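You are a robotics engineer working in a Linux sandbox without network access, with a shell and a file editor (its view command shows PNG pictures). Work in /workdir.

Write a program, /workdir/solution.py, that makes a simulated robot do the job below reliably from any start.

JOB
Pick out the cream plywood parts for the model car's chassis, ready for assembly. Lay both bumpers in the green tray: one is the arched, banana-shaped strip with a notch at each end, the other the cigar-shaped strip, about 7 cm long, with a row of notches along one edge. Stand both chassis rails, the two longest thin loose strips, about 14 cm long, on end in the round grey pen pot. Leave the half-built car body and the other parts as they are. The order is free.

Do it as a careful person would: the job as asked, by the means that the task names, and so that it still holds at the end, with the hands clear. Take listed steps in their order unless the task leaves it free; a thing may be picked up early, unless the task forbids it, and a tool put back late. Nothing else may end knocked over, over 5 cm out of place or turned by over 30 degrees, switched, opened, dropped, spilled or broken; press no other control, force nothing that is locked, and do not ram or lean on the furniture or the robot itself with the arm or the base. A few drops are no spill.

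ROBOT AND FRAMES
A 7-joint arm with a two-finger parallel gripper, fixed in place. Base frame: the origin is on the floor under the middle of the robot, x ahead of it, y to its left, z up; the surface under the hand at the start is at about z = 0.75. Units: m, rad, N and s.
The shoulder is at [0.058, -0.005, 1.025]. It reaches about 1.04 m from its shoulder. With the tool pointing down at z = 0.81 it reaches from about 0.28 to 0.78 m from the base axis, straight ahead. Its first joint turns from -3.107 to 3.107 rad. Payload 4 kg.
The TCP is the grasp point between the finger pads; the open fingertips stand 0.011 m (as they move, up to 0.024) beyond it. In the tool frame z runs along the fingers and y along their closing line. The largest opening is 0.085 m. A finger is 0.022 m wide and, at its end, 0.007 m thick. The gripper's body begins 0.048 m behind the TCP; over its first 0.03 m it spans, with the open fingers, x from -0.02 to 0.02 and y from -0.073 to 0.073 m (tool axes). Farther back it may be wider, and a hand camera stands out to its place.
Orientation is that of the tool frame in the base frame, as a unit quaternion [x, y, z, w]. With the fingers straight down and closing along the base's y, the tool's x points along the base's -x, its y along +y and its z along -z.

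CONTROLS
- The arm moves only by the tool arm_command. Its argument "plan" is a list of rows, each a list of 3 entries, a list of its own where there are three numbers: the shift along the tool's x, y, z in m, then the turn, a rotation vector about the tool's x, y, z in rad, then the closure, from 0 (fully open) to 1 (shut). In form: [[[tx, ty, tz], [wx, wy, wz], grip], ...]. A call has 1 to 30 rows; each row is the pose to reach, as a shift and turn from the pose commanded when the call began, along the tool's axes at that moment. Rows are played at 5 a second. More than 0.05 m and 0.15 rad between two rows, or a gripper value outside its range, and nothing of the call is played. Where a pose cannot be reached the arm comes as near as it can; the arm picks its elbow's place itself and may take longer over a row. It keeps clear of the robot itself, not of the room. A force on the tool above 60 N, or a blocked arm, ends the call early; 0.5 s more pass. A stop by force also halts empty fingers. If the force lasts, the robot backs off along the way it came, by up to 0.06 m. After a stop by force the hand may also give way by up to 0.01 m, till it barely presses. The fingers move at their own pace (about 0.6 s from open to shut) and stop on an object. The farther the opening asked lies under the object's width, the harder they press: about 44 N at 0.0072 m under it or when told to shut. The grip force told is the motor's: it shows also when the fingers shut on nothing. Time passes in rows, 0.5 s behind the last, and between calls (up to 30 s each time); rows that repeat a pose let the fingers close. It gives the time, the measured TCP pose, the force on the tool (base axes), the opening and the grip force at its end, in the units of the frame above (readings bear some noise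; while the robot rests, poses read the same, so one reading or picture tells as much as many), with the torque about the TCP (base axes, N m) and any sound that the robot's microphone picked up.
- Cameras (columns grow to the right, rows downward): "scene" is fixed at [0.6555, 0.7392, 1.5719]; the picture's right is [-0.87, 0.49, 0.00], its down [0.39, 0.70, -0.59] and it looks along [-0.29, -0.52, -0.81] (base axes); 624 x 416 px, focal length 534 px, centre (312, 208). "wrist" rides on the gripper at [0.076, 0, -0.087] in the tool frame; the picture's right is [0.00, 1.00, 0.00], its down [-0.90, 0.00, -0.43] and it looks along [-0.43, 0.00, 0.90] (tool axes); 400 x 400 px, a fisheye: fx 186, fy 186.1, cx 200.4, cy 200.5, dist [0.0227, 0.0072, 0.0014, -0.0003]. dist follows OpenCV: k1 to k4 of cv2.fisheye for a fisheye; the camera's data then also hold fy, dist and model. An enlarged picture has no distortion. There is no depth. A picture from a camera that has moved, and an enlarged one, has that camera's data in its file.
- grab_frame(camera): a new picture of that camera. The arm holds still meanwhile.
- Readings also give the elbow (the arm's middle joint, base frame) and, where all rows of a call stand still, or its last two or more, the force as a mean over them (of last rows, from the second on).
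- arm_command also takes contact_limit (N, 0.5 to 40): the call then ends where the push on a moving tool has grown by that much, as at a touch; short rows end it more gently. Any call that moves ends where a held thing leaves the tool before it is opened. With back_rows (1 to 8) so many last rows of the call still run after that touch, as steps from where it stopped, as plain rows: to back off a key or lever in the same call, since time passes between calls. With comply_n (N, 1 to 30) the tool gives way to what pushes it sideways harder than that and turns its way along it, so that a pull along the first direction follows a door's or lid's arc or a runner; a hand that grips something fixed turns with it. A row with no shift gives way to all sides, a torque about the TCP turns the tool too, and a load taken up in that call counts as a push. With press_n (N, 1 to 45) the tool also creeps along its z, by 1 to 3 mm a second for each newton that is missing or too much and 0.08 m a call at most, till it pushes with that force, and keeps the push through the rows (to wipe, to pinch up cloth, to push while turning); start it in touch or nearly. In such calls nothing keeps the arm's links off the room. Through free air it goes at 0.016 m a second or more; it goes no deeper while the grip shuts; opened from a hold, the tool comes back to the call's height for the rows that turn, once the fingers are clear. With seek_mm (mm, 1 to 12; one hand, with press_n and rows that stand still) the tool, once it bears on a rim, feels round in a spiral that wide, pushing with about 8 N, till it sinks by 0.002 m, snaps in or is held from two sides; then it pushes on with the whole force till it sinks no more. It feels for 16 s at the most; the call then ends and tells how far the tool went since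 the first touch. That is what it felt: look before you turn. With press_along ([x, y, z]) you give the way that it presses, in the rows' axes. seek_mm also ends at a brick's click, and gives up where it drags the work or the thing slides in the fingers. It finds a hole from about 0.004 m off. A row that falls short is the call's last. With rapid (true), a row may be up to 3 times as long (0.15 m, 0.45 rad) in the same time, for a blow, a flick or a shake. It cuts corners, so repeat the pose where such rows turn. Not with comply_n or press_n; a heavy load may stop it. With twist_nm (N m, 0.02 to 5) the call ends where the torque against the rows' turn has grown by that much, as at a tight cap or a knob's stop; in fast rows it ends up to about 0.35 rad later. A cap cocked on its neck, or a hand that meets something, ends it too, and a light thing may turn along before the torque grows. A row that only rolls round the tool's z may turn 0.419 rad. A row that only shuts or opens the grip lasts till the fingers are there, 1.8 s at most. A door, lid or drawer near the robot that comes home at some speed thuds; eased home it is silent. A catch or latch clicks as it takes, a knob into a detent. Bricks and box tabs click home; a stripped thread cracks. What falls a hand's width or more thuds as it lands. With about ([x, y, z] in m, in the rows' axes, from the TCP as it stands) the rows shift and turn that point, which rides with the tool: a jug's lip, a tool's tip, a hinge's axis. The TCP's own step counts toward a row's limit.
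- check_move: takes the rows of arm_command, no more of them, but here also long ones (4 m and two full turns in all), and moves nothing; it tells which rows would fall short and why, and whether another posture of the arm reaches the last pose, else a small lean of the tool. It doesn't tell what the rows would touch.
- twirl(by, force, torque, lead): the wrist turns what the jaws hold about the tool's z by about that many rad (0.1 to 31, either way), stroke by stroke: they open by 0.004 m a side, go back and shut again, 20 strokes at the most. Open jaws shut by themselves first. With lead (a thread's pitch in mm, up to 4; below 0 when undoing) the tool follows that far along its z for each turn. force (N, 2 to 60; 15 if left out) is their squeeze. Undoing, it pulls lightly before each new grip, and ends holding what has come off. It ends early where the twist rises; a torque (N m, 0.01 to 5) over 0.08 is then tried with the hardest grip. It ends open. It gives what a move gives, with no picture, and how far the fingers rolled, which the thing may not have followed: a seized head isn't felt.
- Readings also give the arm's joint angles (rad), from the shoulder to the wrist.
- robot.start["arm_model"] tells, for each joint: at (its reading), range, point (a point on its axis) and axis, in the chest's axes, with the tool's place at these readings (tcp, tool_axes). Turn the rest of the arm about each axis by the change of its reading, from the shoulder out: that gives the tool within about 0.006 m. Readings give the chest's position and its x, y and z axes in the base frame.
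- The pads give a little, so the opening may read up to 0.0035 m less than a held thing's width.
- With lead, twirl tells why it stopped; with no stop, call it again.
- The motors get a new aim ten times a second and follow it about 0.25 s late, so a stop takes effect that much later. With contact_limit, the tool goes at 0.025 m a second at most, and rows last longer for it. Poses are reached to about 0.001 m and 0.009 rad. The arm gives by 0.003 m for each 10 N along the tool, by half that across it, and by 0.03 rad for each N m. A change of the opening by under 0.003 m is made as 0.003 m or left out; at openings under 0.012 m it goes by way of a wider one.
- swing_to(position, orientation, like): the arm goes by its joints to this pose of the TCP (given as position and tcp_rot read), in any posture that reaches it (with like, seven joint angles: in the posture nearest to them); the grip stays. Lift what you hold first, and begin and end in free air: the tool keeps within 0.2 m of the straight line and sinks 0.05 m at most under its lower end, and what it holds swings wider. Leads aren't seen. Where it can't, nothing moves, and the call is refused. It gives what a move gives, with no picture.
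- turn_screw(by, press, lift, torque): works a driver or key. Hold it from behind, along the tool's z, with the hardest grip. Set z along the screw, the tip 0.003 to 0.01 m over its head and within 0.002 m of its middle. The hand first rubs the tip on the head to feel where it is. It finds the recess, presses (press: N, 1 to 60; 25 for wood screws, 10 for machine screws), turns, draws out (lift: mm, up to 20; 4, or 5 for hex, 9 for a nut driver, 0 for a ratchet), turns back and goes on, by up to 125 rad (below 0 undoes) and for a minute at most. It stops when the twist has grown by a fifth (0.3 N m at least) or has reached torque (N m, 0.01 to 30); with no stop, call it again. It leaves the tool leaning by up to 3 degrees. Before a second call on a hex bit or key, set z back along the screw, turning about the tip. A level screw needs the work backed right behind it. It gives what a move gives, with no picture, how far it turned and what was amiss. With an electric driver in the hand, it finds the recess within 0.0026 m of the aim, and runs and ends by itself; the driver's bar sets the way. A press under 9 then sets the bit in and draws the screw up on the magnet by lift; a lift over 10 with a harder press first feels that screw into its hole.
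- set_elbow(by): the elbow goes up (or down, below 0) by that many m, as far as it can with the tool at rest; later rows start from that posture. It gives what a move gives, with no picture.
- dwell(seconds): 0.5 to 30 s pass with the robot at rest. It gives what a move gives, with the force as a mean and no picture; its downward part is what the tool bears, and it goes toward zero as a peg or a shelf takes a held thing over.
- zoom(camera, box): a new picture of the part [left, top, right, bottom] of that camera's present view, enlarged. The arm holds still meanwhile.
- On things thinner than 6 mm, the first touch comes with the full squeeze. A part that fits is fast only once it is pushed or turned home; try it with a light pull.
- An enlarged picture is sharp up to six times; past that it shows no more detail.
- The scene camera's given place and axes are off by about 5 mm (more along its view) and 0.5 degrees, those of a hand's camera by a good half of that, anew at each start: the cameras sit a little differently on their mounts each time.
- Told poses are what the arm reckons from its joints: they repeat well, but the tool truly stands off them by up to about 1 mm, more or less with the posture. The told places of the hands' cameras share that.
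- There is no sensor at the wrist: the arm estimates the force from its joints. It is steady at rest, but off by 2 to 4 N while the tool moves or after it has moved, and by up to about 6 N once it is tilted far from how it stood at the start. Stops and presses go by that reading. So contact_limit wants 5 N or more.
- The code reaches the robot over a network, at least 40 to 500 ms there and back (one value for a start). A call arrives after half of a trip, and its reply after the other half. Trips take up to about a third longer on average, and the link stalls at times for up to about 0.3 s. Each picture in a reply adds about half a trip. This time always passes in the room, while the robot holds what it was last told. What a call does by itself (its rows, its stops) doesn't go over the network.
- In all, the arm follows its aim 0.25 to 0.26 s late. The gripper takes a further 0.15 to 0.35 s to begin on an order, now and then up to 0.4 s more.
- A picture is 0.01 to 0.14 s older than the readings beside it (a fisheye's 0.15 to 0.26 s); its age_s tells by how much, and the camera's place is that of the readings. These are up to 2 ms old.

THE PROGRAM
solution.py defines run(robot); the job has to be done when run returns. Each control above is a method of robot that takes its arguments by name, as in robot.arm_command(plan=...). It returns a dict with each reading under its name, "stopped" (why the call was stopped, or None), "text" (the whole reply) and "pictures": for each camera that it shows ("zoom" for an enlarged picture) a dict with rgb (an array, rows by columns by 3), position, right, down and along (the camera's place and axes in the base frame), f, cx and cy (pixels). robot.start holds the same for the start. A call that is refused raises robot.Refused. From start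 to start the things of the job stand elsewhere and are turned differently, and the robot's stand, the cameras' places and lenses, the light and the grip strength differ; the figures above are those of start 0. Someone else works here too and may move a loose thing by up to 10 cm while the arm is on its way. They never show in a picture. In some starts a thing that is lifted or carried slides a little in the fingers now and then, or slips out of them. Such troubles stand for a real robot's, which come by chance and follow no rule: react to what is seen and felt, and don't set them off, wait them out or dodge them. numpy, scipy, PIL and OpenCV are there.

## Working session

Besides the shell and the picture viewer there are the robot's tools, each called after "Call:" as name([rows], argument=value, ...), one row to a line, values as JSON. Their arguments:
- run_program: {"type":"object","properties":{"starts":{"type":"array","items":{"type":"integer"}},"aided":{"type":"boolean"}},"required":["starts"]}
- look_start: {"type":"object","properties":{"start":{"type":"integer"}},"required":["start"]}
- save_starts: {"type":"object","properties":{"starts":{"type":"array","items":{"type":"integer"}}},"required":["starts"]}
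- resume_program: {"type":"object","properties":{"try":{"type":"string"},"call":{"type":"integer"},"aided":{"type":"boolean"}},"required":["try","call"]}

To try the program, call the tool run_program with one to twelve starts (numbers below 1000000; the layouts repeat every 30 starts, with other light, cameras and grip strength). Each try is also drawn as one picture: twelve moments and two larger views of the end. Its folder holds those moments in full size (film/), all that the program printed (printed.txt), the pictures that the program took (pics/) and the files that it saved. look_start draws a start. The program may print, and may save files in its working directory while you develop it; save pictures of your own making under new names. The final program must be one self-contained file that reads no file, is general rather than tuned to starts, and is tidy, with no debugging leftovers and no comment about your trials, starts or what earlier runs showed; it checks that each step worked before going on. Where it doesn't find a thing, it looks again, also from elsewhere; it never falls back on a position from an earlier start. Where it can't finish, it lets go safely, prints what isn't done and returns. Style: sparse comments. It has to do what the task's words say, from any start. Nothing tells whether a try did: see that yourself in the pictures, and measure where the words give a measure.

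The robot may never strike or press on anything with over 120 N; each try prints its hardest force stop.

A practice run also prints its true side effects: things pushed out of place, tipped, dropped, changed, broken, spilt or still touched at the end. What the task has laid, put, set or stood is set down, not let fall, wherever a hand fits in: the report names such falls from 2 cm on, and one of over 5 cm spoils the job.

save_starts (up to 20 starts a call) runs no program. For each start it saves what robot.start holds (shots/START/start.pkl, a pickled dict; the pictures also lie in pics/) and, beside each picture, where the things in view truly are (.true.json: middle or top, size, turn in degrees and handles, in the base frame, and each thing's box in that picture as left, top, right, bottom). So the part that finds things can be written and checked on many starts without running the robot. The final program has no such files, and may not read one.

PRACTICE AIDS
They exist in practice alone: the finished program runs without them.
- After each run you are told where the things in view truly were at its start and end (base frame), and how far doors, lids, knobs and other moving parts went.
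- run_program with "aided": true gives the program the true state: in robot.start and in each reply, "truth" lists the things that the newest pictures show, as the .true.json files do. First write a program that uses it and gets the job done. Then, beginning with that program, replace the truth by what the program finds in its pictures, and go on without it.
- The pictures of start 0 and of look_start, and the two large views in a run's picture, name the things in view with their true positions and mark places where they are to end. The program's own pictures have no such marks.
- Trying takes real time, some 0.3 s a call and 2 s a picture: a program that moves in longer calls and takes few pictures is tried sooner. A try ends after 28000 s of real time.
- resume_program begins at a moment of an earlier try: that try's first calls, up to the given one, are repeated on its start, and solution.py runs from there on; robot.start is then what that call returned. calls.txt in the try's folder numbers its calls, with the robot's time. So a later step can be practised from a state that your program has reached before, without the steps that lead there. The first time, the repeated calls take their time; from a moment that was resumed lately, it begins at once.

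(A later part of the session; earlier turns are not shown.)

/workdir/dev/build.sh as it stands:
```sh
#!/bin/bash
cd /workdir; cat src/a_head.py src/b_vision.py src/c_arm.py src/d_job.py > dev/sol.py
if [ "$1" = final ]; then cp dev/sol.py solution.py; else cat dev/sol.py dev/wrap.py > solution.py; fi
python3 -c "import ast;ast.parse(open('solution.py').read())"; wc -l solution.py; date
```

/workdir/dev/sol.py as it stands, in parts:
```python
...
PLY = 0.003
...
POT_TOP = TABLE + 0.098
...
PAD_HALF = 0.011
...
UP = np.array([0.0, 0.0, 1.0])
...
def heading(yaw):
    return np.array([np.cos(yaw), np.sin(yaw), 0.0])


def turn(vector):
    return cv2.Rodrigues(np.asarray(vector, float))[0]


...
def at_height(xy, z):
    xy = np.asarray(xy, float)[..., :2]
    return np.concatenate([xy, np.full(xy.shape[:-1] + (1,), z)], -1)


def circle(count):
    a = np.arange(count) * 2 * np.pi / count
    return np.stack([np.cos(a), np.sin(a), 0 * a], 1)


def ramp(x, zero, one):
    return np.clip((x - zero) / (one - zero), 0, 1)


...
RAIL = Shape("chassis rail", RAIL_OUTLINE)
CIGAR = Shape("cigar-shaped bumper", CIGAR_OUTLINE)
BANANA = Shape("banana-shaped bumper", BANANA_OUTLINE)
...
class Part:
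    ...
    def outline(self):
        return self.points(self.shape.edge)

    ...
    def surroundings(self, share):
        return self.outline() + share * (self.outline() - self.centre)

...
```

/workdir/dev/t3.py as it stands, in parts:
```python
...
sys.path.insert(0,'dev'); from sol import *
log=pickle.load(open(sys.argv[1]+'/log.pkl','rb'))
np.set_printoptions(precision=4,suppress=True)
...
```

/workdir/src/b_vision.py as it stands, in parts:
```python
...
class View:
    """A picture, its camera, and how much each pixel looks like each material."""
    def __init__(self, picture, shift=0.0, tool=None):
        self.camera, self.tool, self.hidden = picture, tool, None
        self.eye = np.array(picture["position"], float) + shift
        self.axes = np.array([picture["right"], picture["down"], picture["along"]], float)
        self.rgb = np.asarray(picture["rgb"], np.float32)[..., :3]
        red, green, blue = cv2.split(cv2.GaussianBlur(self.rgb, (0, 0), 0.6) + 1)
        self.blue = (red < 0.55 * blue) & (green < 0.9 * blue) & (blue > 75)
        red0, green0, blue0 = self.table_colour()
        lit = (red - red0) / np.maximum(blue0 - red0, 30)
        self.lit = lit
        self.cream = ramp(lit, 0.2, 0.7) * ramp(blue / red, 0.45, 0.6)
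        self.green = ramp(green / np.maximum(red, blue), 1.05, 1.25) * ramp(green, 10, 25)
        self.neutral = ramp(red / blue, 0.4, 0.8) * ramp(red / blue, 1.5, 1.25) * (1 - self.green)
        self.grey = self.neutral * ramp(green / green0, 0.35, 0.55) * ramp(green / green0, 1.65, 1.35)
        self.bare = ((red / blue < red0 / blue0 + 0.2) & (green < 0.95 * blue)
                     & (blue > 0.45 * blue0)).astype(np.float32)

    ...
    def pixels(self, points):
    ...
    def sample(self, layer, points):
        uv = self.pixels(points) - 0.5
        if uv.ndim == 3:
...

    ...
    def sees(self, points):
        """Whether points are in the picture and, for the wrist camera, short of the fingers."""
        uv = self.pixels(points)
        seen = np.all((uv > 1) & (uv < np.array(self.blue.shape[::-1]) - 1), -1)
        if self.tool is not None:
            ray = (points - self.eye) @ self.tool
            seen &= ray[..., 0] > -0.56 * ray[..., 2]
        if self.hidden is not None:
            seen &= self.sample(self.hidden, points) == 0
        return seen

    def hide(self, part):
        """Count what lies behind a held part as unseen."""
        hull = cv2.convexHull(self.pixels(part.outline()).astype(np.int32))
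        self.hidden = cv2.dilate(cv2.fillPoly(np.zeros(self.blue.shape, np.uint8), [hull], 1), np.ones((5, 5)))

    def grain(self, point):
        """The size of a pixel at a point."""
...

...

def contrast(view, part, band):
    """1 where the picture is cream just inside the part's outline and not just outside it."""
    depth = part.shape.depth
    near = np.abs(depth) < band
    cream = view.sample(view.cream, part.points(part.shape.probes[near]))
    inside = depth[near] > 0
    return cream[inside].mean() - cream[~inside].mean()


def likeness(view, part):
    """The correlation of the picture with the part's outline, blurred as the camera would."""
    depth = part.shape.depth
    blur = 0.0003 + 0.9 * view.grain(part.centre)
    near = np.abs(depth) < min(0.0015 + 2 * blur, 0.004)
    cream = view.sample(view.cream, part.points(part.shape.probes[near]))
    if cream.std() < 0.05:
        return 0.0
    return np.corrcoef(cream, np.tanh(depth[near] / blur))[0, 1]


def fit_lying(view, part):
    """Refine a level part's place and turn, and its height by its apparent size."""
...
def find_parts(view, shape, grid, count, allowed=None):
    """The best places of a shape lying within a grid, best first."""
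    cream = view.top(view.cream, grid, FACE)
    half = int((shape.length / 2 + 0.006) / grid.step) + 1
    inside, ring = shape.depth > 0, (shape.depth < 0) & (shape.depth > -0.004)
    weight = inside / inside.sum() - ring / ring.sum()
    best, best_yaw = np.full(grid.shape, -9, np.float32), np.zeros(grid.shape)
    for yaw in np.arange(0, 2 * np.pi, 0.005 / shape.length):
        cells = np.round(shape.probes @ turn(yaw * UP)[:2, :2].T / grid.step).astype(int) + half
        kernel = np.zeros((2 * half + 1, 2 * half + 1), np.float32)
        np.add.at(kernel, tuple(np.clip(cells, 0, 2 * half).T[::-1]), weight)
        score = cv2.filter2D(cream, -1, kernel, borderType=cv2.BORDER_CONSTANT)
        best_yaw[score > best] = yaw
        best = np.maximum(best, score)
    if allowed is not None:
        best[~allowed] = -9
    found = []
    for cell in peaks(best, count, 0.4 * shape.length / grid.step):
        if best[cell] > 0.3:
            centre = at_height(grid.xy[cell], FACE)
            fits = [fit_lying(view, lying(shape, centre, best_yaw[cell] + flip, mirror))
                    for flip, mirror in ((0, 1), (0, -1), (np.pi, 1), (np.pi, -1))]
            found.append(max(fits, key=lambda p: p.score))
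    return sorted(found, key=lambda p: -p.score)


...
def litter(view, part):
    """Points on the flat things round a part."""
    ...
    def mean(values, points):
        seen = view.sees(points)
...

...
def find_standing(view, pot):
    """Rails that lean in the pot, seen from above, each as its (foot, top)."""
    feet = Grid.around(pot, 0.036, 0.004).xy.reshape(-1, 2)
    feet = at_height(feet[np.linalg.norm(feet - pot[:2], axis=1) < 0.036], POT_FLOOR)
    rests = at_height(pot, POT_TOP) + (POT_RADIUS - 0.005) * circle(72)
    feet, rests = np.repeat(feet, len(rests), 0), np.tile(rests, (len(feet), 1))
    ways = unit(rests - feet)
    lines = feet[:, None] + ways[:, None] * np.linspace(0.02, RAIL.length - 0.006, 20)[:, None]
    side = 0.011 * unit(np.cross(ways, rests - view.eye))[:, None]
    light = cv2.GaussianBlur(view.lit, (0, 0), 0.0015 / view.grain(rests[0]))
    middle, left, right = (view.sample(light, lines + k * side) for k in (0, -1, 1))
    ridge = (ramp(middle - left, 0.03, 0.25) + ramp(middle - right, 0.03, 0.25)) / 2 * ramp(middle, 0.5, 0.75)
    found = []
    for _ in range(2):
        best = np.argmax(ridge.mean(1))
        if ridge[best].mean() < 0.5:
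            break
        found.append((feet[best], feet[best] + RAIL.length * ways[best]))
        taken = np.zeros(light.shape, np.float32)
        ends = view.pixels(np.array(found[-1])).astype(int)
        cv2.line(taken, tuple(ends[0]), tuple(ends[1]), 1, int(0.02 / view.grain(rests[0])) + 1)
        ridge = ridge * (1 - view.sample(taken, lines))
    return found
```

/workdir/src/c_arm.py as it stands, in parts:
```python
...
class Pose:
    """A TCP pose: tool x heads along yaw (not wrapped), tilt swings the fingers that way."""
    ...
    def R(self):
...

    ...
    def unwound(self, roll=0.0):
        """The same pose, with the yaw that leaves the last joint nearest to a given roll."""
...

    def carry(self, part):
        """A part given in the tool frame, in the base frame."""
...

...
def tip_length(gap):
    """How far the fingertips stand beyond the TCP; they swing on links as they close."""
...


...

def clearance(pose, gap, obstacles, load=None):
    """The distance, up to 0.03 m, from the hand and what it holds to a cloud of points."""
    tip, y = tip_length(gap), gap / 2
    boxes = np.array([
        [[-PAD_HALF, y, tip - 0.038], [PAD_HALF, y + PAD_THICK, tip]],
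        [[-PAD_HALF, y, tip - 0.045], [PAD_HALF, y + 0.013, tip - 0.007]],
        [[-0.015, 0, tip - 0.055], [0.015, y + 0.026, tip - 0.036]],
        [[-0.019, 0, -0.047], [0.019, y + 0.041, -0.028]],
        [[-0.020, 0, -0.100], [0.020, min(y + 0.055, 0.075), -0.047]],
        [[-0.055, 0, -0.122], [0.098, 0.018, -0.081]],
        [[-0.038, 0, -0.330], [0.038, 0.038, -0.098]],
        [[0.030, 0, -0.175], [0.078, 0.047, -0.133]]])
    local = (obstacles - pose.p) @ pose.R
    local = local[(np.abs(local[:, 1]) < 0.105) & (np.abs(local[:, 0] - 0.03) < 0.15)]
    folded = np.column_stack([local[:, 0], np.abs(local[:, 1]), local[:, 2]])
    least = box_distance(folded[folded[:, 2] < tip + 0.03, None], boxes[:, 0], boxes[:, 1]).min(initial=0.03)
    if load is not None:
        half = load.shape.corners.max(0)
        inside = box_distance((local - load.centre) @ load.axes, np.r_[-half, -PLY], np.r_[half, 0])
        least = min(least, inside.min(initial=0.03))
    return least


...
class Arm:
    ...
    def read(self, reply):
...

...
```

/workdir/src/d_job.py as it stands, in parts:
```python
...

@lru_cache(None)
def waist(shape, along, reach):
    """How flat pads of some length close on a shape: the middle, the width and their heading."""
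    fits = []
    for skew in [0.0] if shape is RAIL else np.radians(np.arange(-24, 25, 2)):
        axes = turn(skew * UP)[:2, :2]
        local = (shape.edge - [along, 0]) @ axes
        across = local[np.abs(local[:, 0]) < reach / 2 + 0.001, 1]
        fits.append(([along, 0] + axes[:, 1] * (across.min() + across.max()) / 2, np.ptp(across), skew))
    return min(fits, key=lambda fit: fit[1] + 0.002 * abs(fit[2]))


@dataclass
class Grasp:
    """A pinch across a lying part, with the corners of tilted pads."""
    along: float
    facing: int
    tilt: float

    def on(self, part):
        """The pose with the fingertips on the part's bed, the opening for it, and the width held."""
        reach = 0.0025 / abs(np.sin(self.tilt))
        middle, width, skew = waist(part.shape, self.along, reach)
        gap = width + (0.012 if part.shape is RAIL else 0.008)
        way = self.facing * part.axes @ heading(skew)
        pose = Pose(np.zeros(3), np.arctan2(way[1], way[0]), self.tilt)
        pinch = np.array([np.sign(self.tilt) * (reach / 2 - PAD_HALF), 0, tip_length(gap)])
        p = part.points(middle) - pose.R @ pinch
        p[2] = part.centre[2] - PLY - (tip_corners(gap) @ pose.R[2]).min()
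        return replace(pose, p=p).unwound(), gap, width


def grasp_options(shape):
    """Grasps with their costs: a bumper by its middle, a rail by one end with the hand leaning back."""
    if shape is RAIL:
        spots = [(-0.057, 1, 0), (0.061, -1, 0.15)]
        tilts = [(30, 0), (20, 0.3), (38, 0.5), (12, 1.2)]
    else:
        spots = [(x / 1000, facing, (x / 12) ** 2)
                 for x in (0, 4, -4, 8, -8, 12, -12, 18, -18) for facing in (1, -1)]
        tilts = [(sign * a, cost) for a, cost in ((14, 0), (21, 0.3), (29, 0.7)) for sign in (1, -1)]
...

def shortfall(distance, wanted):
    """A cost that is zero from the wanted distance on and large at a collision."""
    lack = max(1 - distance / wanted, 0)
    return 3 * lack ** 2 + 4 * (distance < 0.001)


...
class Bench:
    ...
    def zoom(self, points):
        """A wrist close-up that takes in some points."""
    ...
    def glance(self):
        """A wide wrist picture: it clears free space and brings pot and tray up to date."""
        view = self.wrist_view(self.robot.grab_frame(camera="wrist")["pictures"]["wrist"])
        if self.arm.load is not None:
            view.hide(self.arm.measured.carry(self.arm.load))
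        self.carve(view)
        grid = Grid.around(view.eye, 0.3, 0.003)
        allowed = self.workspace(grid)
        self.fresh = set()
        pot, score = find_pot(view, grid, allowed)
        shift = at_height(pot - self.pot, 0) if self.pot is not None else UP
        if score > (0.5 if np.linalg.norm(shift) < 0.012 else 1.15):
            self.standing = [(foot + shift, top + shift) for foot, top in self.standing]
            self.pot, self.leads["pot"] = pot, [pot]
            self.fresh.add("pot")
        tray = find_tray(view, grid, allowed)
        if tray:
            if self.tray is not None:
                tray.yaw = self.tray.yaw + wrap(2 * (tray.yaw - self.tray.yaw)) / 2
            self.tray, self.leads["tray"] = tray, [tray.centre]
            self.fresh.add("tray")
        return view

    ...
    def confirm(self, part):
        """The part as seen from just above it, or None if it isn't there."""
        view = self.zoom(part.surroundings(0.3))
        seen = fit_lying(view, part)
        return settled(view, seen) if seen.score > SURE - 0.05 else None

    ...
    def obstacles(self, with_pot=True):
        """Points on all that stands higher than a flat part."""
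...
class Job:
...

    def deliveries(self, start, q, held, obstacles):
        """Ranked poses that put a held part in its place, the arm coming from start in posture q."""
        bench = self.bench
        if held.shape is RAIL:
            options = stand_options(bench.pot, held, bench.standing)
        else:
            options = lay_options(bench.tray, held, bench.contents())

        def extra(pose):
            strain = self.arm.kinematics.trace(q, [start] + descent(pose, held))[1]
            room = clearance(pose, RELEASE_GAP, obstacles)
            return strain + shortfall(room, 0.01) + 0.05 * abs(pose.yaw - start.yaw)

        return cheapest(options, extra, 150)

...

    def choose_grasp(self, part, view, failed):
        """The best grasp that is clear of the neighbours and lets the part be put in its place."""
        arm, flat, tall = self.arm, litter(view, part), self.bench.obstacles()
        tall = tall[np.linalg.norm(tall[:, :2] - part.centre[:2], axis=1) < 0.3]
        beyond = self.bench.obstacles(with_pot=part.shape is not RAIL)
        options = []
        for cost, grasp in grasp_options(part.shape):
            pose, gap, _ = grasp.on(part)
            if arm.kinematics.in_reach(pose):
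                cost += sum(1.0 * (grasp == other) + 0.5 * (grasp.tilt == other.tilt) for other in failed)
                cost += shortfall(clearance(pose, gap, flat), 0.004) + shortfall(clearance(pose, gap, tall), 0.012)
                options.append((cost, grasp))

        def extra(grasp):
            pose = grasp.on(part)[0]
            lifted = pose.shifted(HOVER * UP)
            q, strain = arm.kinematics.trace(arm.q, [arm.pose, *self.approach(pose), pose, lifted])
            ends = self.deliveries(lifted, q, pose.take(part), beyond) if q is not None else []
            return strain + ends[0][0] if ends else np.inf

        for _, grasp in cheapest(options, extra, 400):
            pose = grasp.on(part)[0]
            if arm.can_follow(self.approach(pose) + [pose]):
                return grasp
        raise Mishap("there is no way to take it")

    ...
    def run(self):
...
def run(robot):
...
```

View /workdir/dev/o.png

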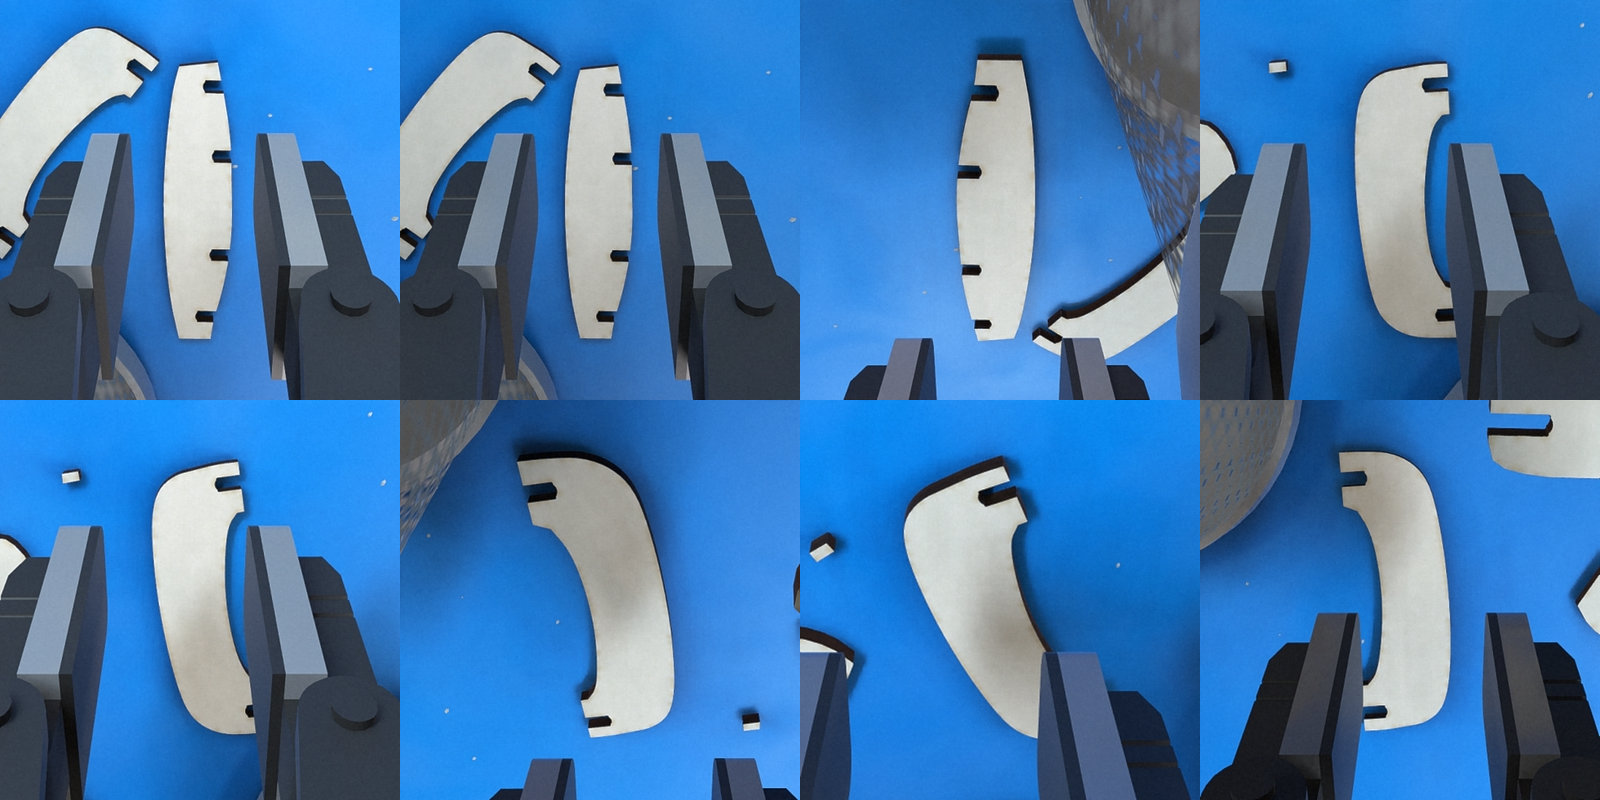

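```bash
cd /workdir && cat > dev/replay.py <<'E'
import sys, pickle, numpy as np, cv2
sys.path.insert(0,'dev'); import sol; from sol import *
np.set_printoptions(precision=4,suppress=True,linewidth=160)
class Done(BaseException): pass
class Fake:
    class Refused(Exception): pass
    def __init__(s, rundir, upto):
        s.log=pickle.load(open(rundir+'/log.pkl','rb')); s.start=s.log[0][2]; s.n=0; s.upto=upto
    def __getattr__(s,name):
        def call(**kw):
            s.n+=1
            if s.n>=s.upto: raise Done
            nm,k,r=s.log[s.n]
            assert nm==name,(s.n,nm,name)
            if isinstance(r,str): raise s.Refused(r)
            return r
        return call
def replay(rundir,upto):
    job=Job(Fake(rundir,upto)); job.args={}
    for n in ('choose_grasp','deliveries','pick'):
        def mk(n,f):
            def g(*a,**k): job.args[n]=a; return f(*a,**k)
            return g
        setattr(job,n,mk(n,getattr(job,n)))
    try: job.run()
    except Done: pass
    return job
E
cat > dev/t4.py <<'E'
from replay import *
job=replay(sys.argv[1],int(sys.argv[2]))
part,view,failed=job.args['choose_grasp']
flat,tall=litter(view,part),job.bench.obstacles()
potonly=tall[np.linalg.norm(tall[:,:2]-job.bench.pot,axis=1)<0.042]
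rest=job.bench.obstacles(False)
rows=[]
for cost,g in grasp_options(part.shape):
    pose,gap,_=g.on(part)
    a,b=clearance(pose,gap,flat),clearance(pose,gap,tall)
    rows.append((cost+shortfall(a,0.004)+shortfall(b,0.012),cost,g.along,g.facing,np.degrees(g.tilt),a,b,clearance(pose,gap,potonly),clearance(pose,gap,rest)))
for r in sorted(rows)[:25]: print(np.array(r))
im=(job.bench.solid.sum(0)*28).astype(np.uint8)
cv2.imwrite('dev/o.png',cv2.resize(im,None,fx=2,fy=2)[::-1])
E
cd dev && python3 t4.py ../runs/011_start0 19 2>&1 | tail -30
```

```text
[ 0.2475  0.      0.     -1.     14.      0.0131  0.0086  0.0092  0.0086]
[ 0.3639  0.1111  0.004  -1.     14.      0.0105  0.0085  0.0148  0.0085]
[ 0.5475  0.3     0.     -1.     21.      0.0135  0.0086  0.0141  0.0086]
[ 0.5612  0.4111  0.004  -1.     21.      0.011   0.0093  0.0177  0.0093]
[ 0.6583  0.4111 -0.004  -1.     21.      0.0126  0.0086  0.0102  0.0086]
[ 0.697   0.4444  0.008  -1.     14.      0.0079  0.0085  0.0187  0.0085]
[ 1.0215  0.1111 -0.004  -1.     14.      0.0123  0.0054  0.0054  0.0086]
[ 1.1002  0.7444 -0.008  -1.     21.      0.0101  0.0079  0.0079  0.0087]
[ 1.1137  1.      0.012  -1.     14.      0.0061  0.0097  0.0226  0.0097]
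[ 1.4754  0.7444  0.008  -1.     21.      0.0083  0.0061  0.0213  0.0061]
[ 2.0684  0.4444 -0.008  -1.     14.      0.0094  0.0032  0.0032  0.0057]
[ 2.1031  1.1444 -0.008  -1.     29.      0.0121  0.0052  0.0083  0.0052]
[ 2.5478  1.3    -0.012  -1.     21.      0.0083  0.0043  0.0043  0.0089]
[ 2.606   1.7    -0.012  -1.     29.      0.0105  0.0054  0.0054  0.0085]
[ 2.6562  2.25    0.018  -1.     14.      0.0033  0.0081  0.0241  0.0081]
[ 3.0136  0.8111 -0.004  -1.     29.      0.0144  0.0017  0.0118  0.0017]
[ 3.1987  1.3     0.012  -1.     21.      0.0065  0.0025  0.0251  0.0025]
[ 8.3656  1.     -0.012  -1.     14.      0.0073 -0.0007 -0.0007  0.0018]
[ 8.4005  0.7     0.     -1.     29.      0.0134 -0.0013  0.0147 -0.0013]
[  8.8523   0.       0.       1.     -14.       0.0131  -0.0033   0.0092  -0.0033]
[  8.931    0.1111  -0.004    1.     -14.       0.0123  -0.0032   0.0054  -0.0032]
[  8.9933   0.1111   0.004    1.     -14.       0.0105  -0.0033   0.0148  -0.0033]
[  9.1956   0.4444  -0.008    1.     -14.       0.0094  -0.0031   0.0032  -0.0031]
[  9.3004   0.4444   0.008    1.     -14.       0.0079  -0.0033   0.0187  -0.0033]
[ 9.5582  2.95   -0.018  -1.     29.      0.0079  0.0008  0.0008  0.0091]
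```

```bash
cd /workdir && python3 - <<'E'
import re
def sub(path, old, new, count=1):
    s=open(path).read(); assert s.count(old)>=1, (path, old); open(path,'w').write(s.replace(old,new,count))

# ---- vision: hiding by polygons, fits ignore hidden probes
sub('src/b_vision.py','''    def hide(self, part):
        """Count what lies behind a held part as unseen."""
        hull = cv2.convexHull(self.pixels(part.outline()).astype(np.int32))
        self.hidden = cv2.dilate(cv2.fillPoly(np.zeros(self.blue.shape, np.uint8), [hull], 1), np.ones((5, 5)))
''','''    def hide(self, corners):
        """Count what lies behind a convex body as unseen."""
        hull = cv2.convexHull(self.pixels(corners).astype(np.int32))
        cv2.fillPoly(self.hidden, [hull], 1)
        cv2.polylines(self.hidden, [hull], True, 1, 5)
''')
sub('src/b_vision.py','''        self.camera, self.tool, self.hidden = picture, tool, None
''','''        self.camera, self.tool = picture, tool
''')
sub('src/b_vision.py','''        red, green, blue = cv2.split(cv2.GaussianBlur(self.rgb''','''        self.hidden = np.zeros(self.rgb.shape[:2], np.uint8)
        red, green, blue = cv2.split(cv2.GaussianBlur(self.rgb''')
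sub('src/b_vision.py','''        if self.hidden is not None:
            seen &= self.sample(self.hidden, points) == 0
        return seen
''','''        return seen & (self.sample(self.hidden, points) == 0)
''')
sub('src/b_vision.py','''    depth = part.shape.depth
    near = np.abs(depth) < band
    cream = view.sample(view.cream, part.points(part.shape.probes[near]))
    inside = depth[near] > 0
    return cream[inside].mean() - cream[~inside].mean()
''','''    cream, depth = probe(view, part, band)
    return cream[depth > 0].mean() - cream[depth <= 0].mean()
''')
sub('src/b_vision.py','''def contrast(view, part, band):''','''def probe(view, part, band):
    """The creaminess, and the depth inside the part, of the probes in view near its outline."""
    near = np.abs(part.shape.depth) < band
    points = part.points(part.shape.probes[near])
    shown = view.sample(view.hidden, points) == 0
    shown |= shown.mean() < 0.5
    return view.sample(view.cream, points[shown]), part.shape.depth[near][shown]


def contrast(view, part, band):''')
sub('src/b_vision.py','''    depth = part.shape.depth
    blur = 0.0003 + 0.9 * view.grain(part.centre)
    near = np.abs(depth) < min(0.0015 + 2 * blur, 0.004)
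    cream = view.sample(view.cream, part.points(part.shape.probes[near]))
    if cream.std() < 0.05:
        return 0.0
    return np.corrcoef(cream, np.tanh(depth[near] / blur))[0, 1]
''','''    blur = 0.0003 + 0.9 * view.grain(part.centre)
    cream, depth = probe(view, part, min(0.0015 + 2 * blur, 0.004))
    return np.corrcoef(cream, np.tanh(depth / blur))[0, 1] if cream.std() > 0.05 else 0.0
''')
# ---- arm: hand boxes on their own
sub('src/c_arm.py','''def clearance(pose, gap, obstacles, load=None):
    """The distance, up to 0.03 m, from the hand and what it holds to a cloud of points."""
    tip, y = tip_length(gap), gap / 2
    boxes = np.array([''','''def hand_boxes(gap):
    """The +y half of the hand as boxes in the tool frame, from the pad back to the wrist."""
    tip, y = tip_length(gap), gap / 2
    return np.array([''')
sub('src/c_arm.py','''        [[0.030, 0, -0.175], [0.078, 0.047, -0.133]]])
    local =''','''        [[0.030, 0, -0.175], [0.078, 0.047, -0.133]]])


def clearance(pose, gap, obstacles, load=None):
    """The distance, up to 0.03 m, from the hand and what it holds to a cloud of points."""
    boxes, tip = hand_boxes(gap), tip_length(gap)
    local =''')
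# ---- job
sub('src/d_job.py','''            view.hide(self.arm.measured.carry(self.arm.load))''','''            view.hide(self.arm.measured.carry(self.arm.load).outline())''')
sub('src/d_job.py','''        view = self.zoom(part.surroundings(0.3))
        seen = fit_lying(view, part)
''','''        view, now = self.zoom(part.surroundings(0.3)), self.arm.measured
        for box, side in product(hand_boxes(self.arm.gap)[:2], (1, -1)):
            view.hide(now.p + np.array(list(product(*box.T))) * [1, side, 1] @ now.R.T)
        seen = fit_lying(view, part)
''')
s=open('src/d_job.py').read()
a=s.index('@lru_cache(None)\ndef waist'); b=s.index('def shortfall')
s=s[:a]+'''@lru_cache(None)
def waist(shape, along, slope):
    """How pads whose lower edges rise along a shape close on it: middle, width, heading and wedge.

    The wedge is the pads' urge to climb onto the part where it widens under their rising edges.
    """
    reach = PLY / abs(slope)
    fits = []
    for skew in [0.0] if shape is RAIL else np.radians(np.arange(-24, 25, 2)):
        axes = turn(skew * UP)[:2, :2]
        run, across = ((shape.edge - [along, 0]) @ axes * [np.sign(slope), 1]).T
        held, beyond = (across[(run > -reach / 2 - 0.001) & (run < reach / 2 + more)] for more in (0, 0.004))
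        middle = [along, 0] + axes[:, 1] * (held.min() + held.max()) / 2
        fits.append((middle, np.ptp(held), skew, (np.ptp(beyond) - np.ptp(held)) / 0.004 / abs(slope)))
    return min(fits, key=lambda fit: fit[1] + 0.002 * abs(fit[2]))


@dataclass
class Grasp:
    """A pinch across a lying part, with the corners of tilted pads."""
    along: float
    facing: int
    tilt: float

    def waist(self, shape):
        return waist(shape, self.along, self.facing * np.tan(self.tilt))

    def on(self, part):
        """The pose with the fingertips on the part's bed, the opening for it, and the width held."""
        middle, width, skew, _ = self.waist(part.shape)
        gap = width + (0.012 if part.shape is RAIL else 0.008)
        way = self.facing * part.axes @ heading(skew)
        pose = Pose(np.zeros(3), np.arctan2(way[1], way[0]), self.tilt)
        corner = np.array([-np.sign(self.tilt) * PAD_HALF, 0, tip_length(gap)])
        p = part.points(middle) - PLY / 2 / np.tan(self.tilt) * heading(pose.yaw) - pose.R @ corner
        return replace(pose, p=p - PLY * UP).unwound(), gap, width


def grasp_options(shape):
    """Grasps with their costs: a bumper by its middle, a rail by one end with the hand leaning back."""
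    if shape is RAIL:
        spots = [(-0.057, 1, 0), (0.061, -1, 0.15)]
        tilts = [(30, 0), (20, 0.3), (38, 0.5), (12, 1.2)]
    else:
        places = (0, 4, -4, 8, -8) + ((12, -12) if shape is BANANA else (21, -21))
        spots = [(x / 1000, facing, abs(x) / 16) for x in places for facing in (1, -1)]
        tilts = [(sign * a, cost) for a, cost in ((21, 0), (14, 0.1), (29, 0.4), (9, 0.8)) for sign in (1, -1)]
    grasps = [(a + b, Grasp(along, facing, np.radians(tilt)))
              for (along, facing, a), (tilt, b) in product(spots, tilts)]
    return [(cost + 5 * ramp(grasp.waist(shape)[3], 0.15, 1.2), grasp) for cost, grasp in grasps]


'''+s[b:]
s=s.replace('''cost += sum(1.0 * (grasp == other) + 0.5 * (grasp.tilt == other.tilt) for other in failed)''','''cost += sum(2.0 * (grasp == other) + 1.5 * (grasp.facing == other.facing and grasp.tilt * other.tilt > 0)
                            for other in failed)''')
open('src/d_job.py','w').write(s)
E
dev/build.sh; cd dev; python3 - <<'E'
from sol import *
for sh in (CIGAR,BANANA,RAIL):
    print(sh.name)
    d={}
    for c,g in grasp_options(sh):
        m,w,s,we=g.waist(sh)
        if g.facing==1 or sh is RAIL: d.setdefault((g.along,g.facing),[]).append('%3.0f: w%.1f s%3.0f %.2f'%(np.degrees(g.tilt),w*1000,np.degrees(s),we))
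    for k,v in sorted(d.items()): print('%6.3f'%k[0],' | '.join(v))
E
```

```text
1440 solution.py
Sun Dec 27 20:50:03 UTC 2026
cigar-shaped bumper
-0.021  21: w14.3 s  0 0.49 | -21: w14.5 s  0 0.00 |  14: w14.8 s  0 0.36 | -14: w15.0 s  0 0.00 |  29: w13.9 s  2 0.49 | -29: w14.2 s  2 0.00 |   9: w15.0 s  2 1.57 |  -9: w15.3 s -2 0.00
-0.008  21: w16.3 s  0 0.09 | -21: w16.4 s  0 0.00 |  14: w16.4 s  0 0.14 | -14: w16.4 s  0 0.00 |  29: w16.2 s  0 0.11 | -29: w16.3 s  0 0.00 |   9: w16.4 s  2 0.12 |  -9: w16.4 s  2 0.00
-0.004  21: w16.5 s  0 0.07 | -21: w16.4 s  2 0.00 |  14: w16.4 s  2 0.06 | -14: w16.4 s  2 0.00 |  29: w16.4 s  0 0.06 | -29: w16.5 s  0 0.00 |   9: w16.5 s  2 0.10 |  -9: w16.6 s  0 0.00
 0.000  21: w16.5 s  2 0.04 | -21: w16.5 s  2 0.00 |  14: w16.5 s  2 0.06 | -14: w16.6 s  0 0.00 |  29: w16.4 s  2 0.03 | -29: w16.5 s  2 0.00 |   9: w16.6 s  0 0.00 |  -9: w16.6 s  0 0.00
 0.004  21: w16.5 s  0 0.00 | -21: w16.5 s  0 0.05 |  14: w16.5 s  0 0.00 | -14: w16.5 s  0 0.06 |  29: w16.5 s  0 0.00 | -29: w16.5 s  0 0.03 |   9: w16.6 s  0 0.00 |  -9: w16.6 s  0 0.00
 0.008  21: w16.4 s  0 0.00 | -21: w16.3 s  0 0.11 |  14: w16.5 s  0 0.00 | -14: w16.4 s  0 0.08 |  29: w16.2 s  0 0.00 | -29: w16.1 s  0 0.14 |   9: w16.5 s  0 0.00 |  -9: w16.5 s  0 0.09
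 0.021  21: w14.7 s  0 0.00 | -21: w14.5 s  0 0.46 |  14: w15.1 s  0 0.00 | -14: w15.0 s  0 0.37 |  29: w14.5 s  0 0.00 | -29: w14.3 s  0 0.38 |   9: w15.5 s  2 0.00 |  -9: w15.2 s -2 1.18
banana-shaped bumper
-0.012  21: w15.0 s 10 0.25 | -21: w15.0 s 10 0.70 |  14: w15.8 s 10 0.00 | -14: w15.5 s 10 2.96 |  29: w14.9 s  8 0.03 | -29: w14.8 s  8 0.49 |   9: w17.5 s 16 1.75 |  -9: w17.1 s 12 2.36
-0.008  21: w14.8 s  6 0.13 | -21: w14.8 s  4 0.36 |  14: w14.9 s  6 0.49 | -14: w15.0 s  4 1.06 |  29: w14.6 s  6 0.11 | -29: w14.5 s  4 0.24 |   9: w15.7 s  8 1.51 |  -9: w15.8 s  6 5.07
-0.004  21: w14.7 s  2 0.17 | -21: w14.6 s  2 0.29 |  14: w14.9 s  2 0.28 | -14: w14.8 s  2 0.53 |  29: w14.6 s  2 0.11 | -29: w14.6 s  2 0.16 |   9: w15.4 s  4 1.28 |  -9: w15.4 s  2 1.86
 0.000  21: w14.7 s  0 0.22 | -21: w14.8 s  0 0.00 |  14: w14.9 s  0 0.50 | -14: w15.0 s  0 0.06 |  29: w14.7 s  0 0.12 | -29: w14.7 s  0 0.00 |   9: w15.2 s  0 1.32 |  -9: w15.4 s  0 0.60
 0.004  21: w15.1 s  0 0.42 | -21: w15.0 s -2 0.00 |  14: w15.3 s -2 0.58 | -14: w15.3 s -4 0.32 |  29: w14.9 s  0 0.27 | -29: w15.0 s  0 0.00 |   9: w15.7 s -4 1.03 |  -9: w15.7 s -4 0.92
 0.008  21: w15.3 s -6 0.34 | -21: w15.5 s -4 0.00 |  14: w15.7 s -4 1.05 | -14: w15.8 s -4 0.00 |  29: w15.2 s -4 0.25 | -29: w15.3 s -4 0.00 |   9: w16.4 s -4 5.13 |  -9: w16.5 s -8 0.90
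 0.012  21: w15.9 s -4 0.93 | -21: w16.1 s -4 0.00 |  14: w16.3 s -6 3.11 | -14: w16.4 s-10 0.00 |  29: w15.6 s -6 0.43 | -29: w15.9 s -4 0.00 |   9: w17.0 s-12 3.25 |  -9: w18.0 s-12 0.00
chassis rail
-0.057  30: w13.0 s  0 0.00 |  20: w13.0 s  0 0.00 |  38: w13.0 s  0 0.00 |  12: w13.0 s  0 0.00
 0.061  30: w10.1 s  0 0.16 |  20: w10.1 s  0 0.41 |  38: w10.1 s  0 0.05 |  12: w10.4 s  0 1.37
```

```bash
cd /workdir && python3 - <<'E'
import pickle,cv2,numpy as np
log=pickle.load(open('runs/011_start0/log.pkl','rb'))
def pic(n):
    p=log[n][2]['pictures']; return cv2.resize(list(p.values())[0]['rgb'],(480,480))
cv2.imwrite('dev/o.png',np.vstack([np.hstack([pic(n) for n in (189,193,201)]),np.hstack([pic(n) for n in (222,226,233)])])[...,::-1])
print(log[201][2]['pictures']['zoom']['rgb'].shape, [t for t in log[201][2]['truth'] if 'rail' in t['name']])
E
```

```text
(400, 400, 3) [{'name': 'chassis rail', 'centre': [0.498, 0.415, 0.81], 'size': [0.137, 0.013, 0.003], 'yaw': 87.0, 'tilt': 54, 'foot_top_z': [0.754, 0.866]}, {'name': 'chassis rail', 'centre': [0.177, 0.374, 0.751], 'size': [0.137, 0.013, 0.003], 'yaw': -85.0, 'tilt': 0, 'foot_top_z': [0.75, 0.753]}]
```

View /workdir/dev/o.png

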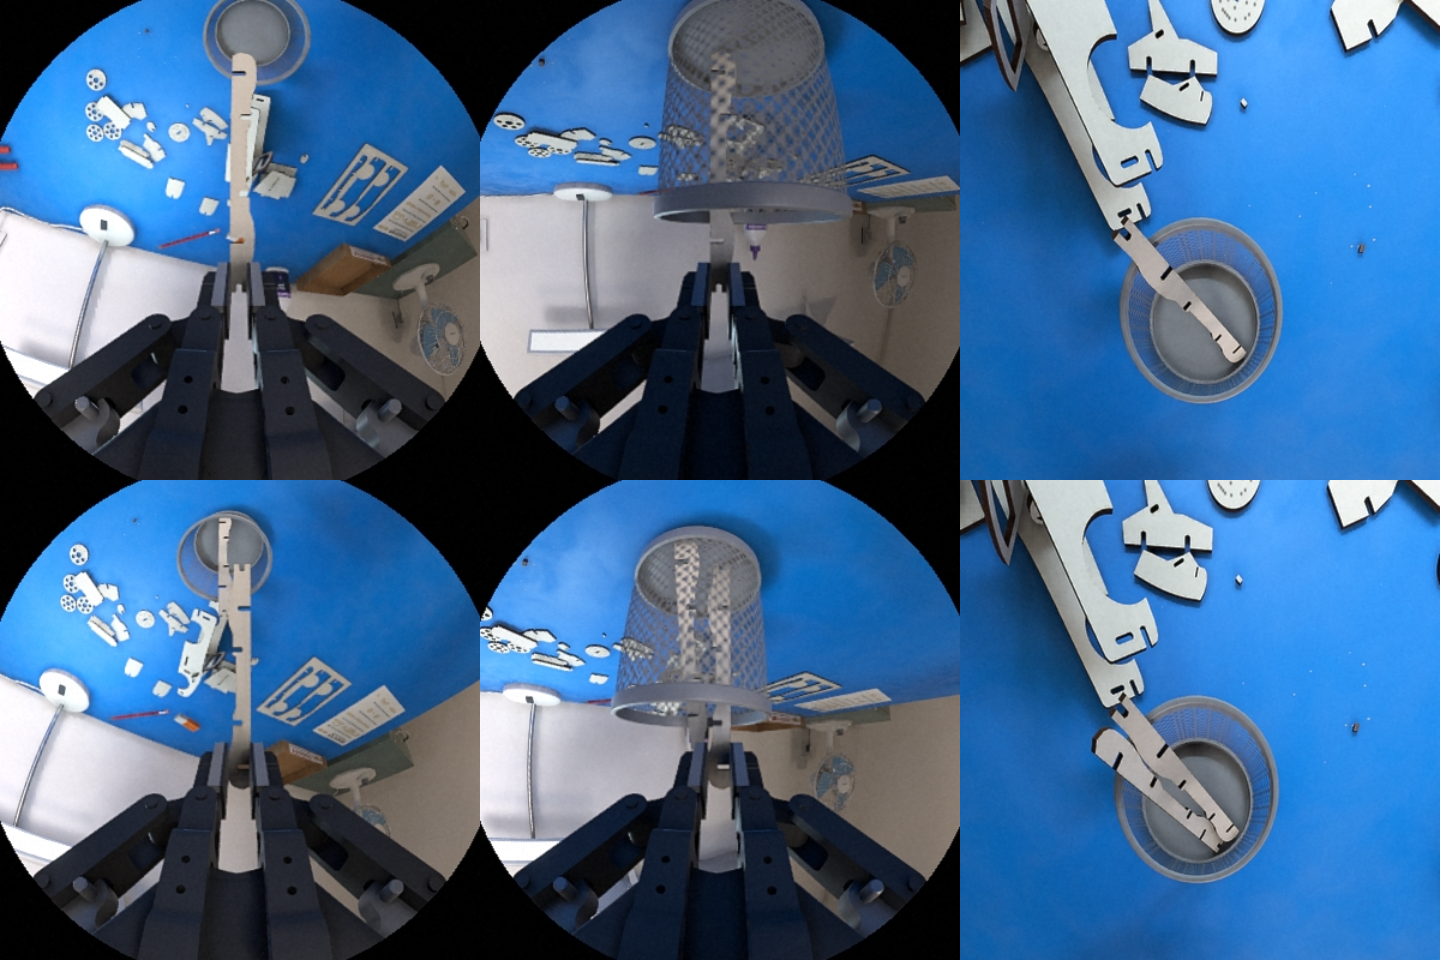

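```bash
cd /workdir && python3 - <<'E'
import pickle,cv2,numpy as np
log=pickle.load(open('runs/011_start0/log.pkl','rb'))
for n in list(range(187,203))+list(range(223,237)):
    r=log[n][2]
    if isinstance(r,dict): print(n,log[n][0],r.get('t'),[(t['centre'],t['yaw'],t['tilt'],t['foot_top_z']) for t in r.get('truth',[]) if 'rail' in t['name'] and t['tilt']>0],[t['centre'] for t in r.get('truth',[]) if 'pot' in t['name']])
E
```

```text
187 arm_command 349.2 [([0.527, 0.461, 0.947], 69.0, 40, [0.902, 0.993])] [[0.497, 0.41, 0.799]]
188 zoom None [([0.527, 0.461, 0.947], 69.0, 40, [0.902, 0.993])] [[0.497, 0.41, 0.799]]
189 grab_frame None [([0.528, 0.461, 0.947], 69.0, 40, [0.902, 0.993])] [[0.497, 0.41, 0.799]]
190 arm_command 353.7 [([0.514, 0.423, 0.972], 67.0, 77, [0.905, 1.039])] [[0.497, 0.41, 0.799]]
191 arm_command 360.3 [([0.515, 0.423, 0.829], 67.0, 77, [0.762, 0.896])] [[0.497, 0.41, 0.799]]
192 arm_command 363.9 [([0.514, 0.423, 0.821], 68.0, 77, [0.754, 0.888])] [[0.497, 0.41, 0.799]]
193 grab_frame None [([0.514, 0.422, 0.821], 69.0, 76, [0.754, 0.888])] [[0.497, 0.41, 0.799]]
194 arm_command 366.2 [([0.498, 0.415, 0.81], 87.0, 54, [0.754, 0.866])] [[0.497, 0.41, 0.799]]
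195 arm_command 367.9 [([0.498, 0.415, 0.81], 87.0, 54, [0.754, 0.866])] [[0.497, 0.41, 0.799]]
196 arm_command 369.1 [([0.498, 0.415, 0.81], 87.0, 54, [0.754, 0.866])] [[0.497, 0.41, 0.799]]
197 arm_command 370.3 [([0.498, 0.415, 0.81], 87.0, 54, [0.754, 0.866])] [[0.497, 0.41, 0.799]]
198 swing_to 376.6 [([0.498, 0.415, 0.81], 87.0, 54, [0.754, 0.866])] [[0.497, 0.41, 0.799]]
199 arm_command 377.6 [([0.498, 0.415, 0.81], 87.0, 54, [0.754, 0.866])] [[0.497, 0.41, 0.799]]
200 grab_frame None [([0.498, 0.415, 0.81], 87.0, 54, [0.754, 0.866])] [[0.497, 0.41, 0.799]]
201 zoom None [([0.498, 0.415, 0.81], 87.0, 54, [0.754, 0.866])] [[0.497, 0.41, 0.799]]
202 arm_command 381.8 [([0.498, 0.415, 0.81], 87.0, 54, [0.754, 0.866])] [[0.497, 0.41, 0.799]]
223 arm_command 420.5 [([0.498, 0.415, 0.81], 87.0, 54, [0.754, 0.866]), ([0.483, 0.415, 0.972], -96.0, 76, [0.905, 1.039])] [[0.497, 0.41, 0.799]]
224 arm_command 427.0 [([0.498, 0.415, 0.81], 87.0, 54, [0.754, 0.866]), ([0.483, 0.416, 0.829], -96.0, 76, [0.763, 0.896])] [[0.497, 0.41, 0.799]]
225 arm_command 430.1 [([0.498, 0.415, 0.81], 87.0, 54, [0.754, 0.866]), ([0.483, 0.415, 0.821], -95.0, 76, [0.754, 0.887])] [[0.496, 0.41, 0.799]]
226 grab_frame None [([0.498, 0.415, 0.81], 87.0, 54, [0.754, 0.866]), ([0.483, 0.415, 0.821], -95.0, 76, [0.754, 0.887])] [[0.496, 0.41, 0.799]]
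227 arm_command 432.6 [([0.499, 0.415, 0.81], 87.0, 54, [0.754, 0.866]), ([0.487, 0.417, 0.812], -91.0, 57, [0.754, 0.87])] [[0.496, 0.41, 0.799]]
228 arm_command 434.2 [([0.499, 0.415, 0.81], 87.0, 54, [0.754, 0.866]), ([0.487, 0.417, 0.812], -91.0, 57, [0.754, 0.87])] [[0.496, 0.41, 0.799]]
229 arm_command 435.4 [([0.499, 0.415, 0.81], 87.0, 54, [0.754, 0.866]), ([0.487, 0.417, 0.812], -91.0, 57, [0.754, 0.87])] [[0.496, 0.41, 0.799]]
230 arm_command 440.9 [([0.499, 0.415, 0.81], 87.0, 54, [0.754, 0.866]), ([0.487, 0.417, 0.812], -91.0, 57, [0.754, 0.87])] [[0.496, 0.41, 0.799]]
231 arm_command 442.0 [([0.499, 0.415, 0.81], 87.0, 54, [0.754, 0.866]), ([0.487, 0.417, 0.812], -91.0, 57, [0.754, 0.87])] [[0.496, 0.41, 0.799]]
232 grab_frame None [([0.499, 0.415, 0.81], 87.0, 54, [0.754, 0.866]), ([0.487, 0.417, 0.812], -91.0, 57, [0.754, 0.87])] [[0.496, 0.41, 0.799]]
233 zoom None [([0.499, 0.415, 0.81], 87.0, 54, [0.754, 0.866]), ([0.487, 0.417, 0.812], -91.0, 57, [0.754, 0.87])] [[0.496, 0.41, 0.799]]
234 arm_command 445.6 [([0.499, 0.415, 0.81], 87.0, 54, [0.754, 0.866]), ([0.487, 0.417, 0.812], -91.0, 57, [0.754, 0.87])] [[0.496, 0.41, 0.799]]
235 grab_frame None [([0.499, 0.415, 0.81], 87.0, 54, [0.754, 0.866]), ([0.487, 0.417, 0.812], -91.0, 57, [0.754, 0.87])] [[0.496, 0.41, 0.799]]
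236 zoom None [([0.499, 0.415, 0.81], 87.0, 54, [0.754, 0.866]), ([0.487, 0.417, 0.812], -91.0, 57, [0.754, 0.87])] [[0.496, 0.41, 0.799]]
```

```bash
cd /workdir && ls -la runs/*/log.pkl; python3 - <<'E'
def sub(path, old, new, count=1):
    s=open(path).read(); assert s.count(old)>=1, (path, old); open(path,'w').write(s.replace(old,new,count))
sub('src/b_vision.py','''    found = []
    for _ in range(2):
        best = np.argmax(ridge.mean(1))
        if ridge[best].mean() < 0.5:
            break
''','''    lengths = np.linalg.norm(view.pixels(lines[:, -1]) - view.pixels(lines[:, 0]), axis=1)
    found = []
    for _ in range(2):
        best = np.argmax((ridge.mean(1) - 0.3) * lengths)
        if ridge[best].mean() < 0.45:
            break
''')
sub('src/b_vision.py','int(0.02 / view.grain(rests[0])) + 1)','int(0.016 / view.grain(rests[0])) + 1)')
E
dev/build.sh; cat > dev/t5.py <<'E'
import sys,pickle; sys.path.insert(0,'/workdir/dev')
from sol import *
np.set_printoptions(precision=3,suppress=True,linewidth=160)
ims=[]
for run in sys.argv[1:]:
    log=pickle.load(open(run+'/log.pkl','rb'))
    for n,(name,kw,r) in enumerate(log):
        if name!='zoom' or kw['camera']!='wrist': continue
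        T=r.get('truth',[]); pots=[t for t in T if t['name']=='pen pot']; pic=r['pictures']['zoom']
        rails=[t for t in T if 'rail' in t['name'] and t['tilt']>30]
        if not pots: continue
        pot=np.array(pots[0]['centre'][:2])
        if np.linalg.norm(np.array(pic['position'][:2])-pot)>0.1 or any(t['foot_top_z'][0]>0.76 for t in rails): continue
        v=View(pic,np.array([0,0,-0.003]))
        if not v.sees(at_height(pot,POT_TOP)+0.04*circle(8)).all(): continue
        f=find_standing(v,pot)
        print(run,n,len(rails),len(f),[(t['centre'],t['tilt']) for t in rails],[(a+b)/2 for a,b in f])
        im=pic['rgb'].copy()
        for e in f:
            a,b=v.pixels(np.array(e)).astype(int); cv2.line(im,tuple(a),tuple(b),(255,0,0),1); cv2.circle(im,tuple(a),4,(255,0,0),1)
        ims.append(cv2.resize(im,(300,300)))
    del log
while len(ims)%5: ims.append(0*ims[0])
cv2.imwrite('/workdir/dev/o.png',np.vstack([np.hstack(ims[k:k+5]) for k in range(0,len(ims),5)])[...,::-1])
E
python3 dev/t5.py runs/004* runs/005* runs/011*
```

```text
-rw-r--r-- 1 agent agent   6245933 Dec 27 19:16 runs/003_start0/log.pkl
-rw-r--r-- 1 agent agent  13675708 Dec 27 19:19 runs/004_start0/log.pkl
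-rw-r--r-- 1 agent agent 104270262 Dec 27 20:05 runs/005_start0/log.pkl
-rw-r--r-- 1 agent agent  40043318 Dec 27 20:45 runs/011_start0/log.pkl
1441 solution.py
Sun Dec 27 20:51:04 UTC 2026Traceback (most recent call last):
  File "/workdir/dev/t5.py", line 7, in <module>
    for n,(name,kw,r) in enumerate(log):
          ^^^^^^^^^^^
ValueError: not enough values to unpack (expected 3, got 2)
```

```bash
cd /workdir && python3 dev/t5.py runs/005* runs/011*
```

```text
runs/005_start0 16 0 0 [] []
runs/005_start0 244 1 1 [([0.426, 0.445, 0.81], 54)] [array([0.427, 0.446, 0.809])]
runs/005_start0 422 2 2 [([0.404, 0.445, 0.819], 71), ([0.426, 0.444, 0.81], 54)] [array([0.427, 0.444, 0.808]), array([0.406, 0.446, 0.815])]
runs/011_start0 201 1 2 [([0.498, 0.415, 0.81], 54)] [array([0.502, 0.414, 0.808]), array([0.486, 0.425, 0.811])]
runs/011_start0 233 2 2 [([0.499, 0.415, 0.81], 54), ([0.487, 0.417, 0.812], 57)] [array([0.486, 0.424, 0.813]), array([0.505, 0.417, 0.809])]
```

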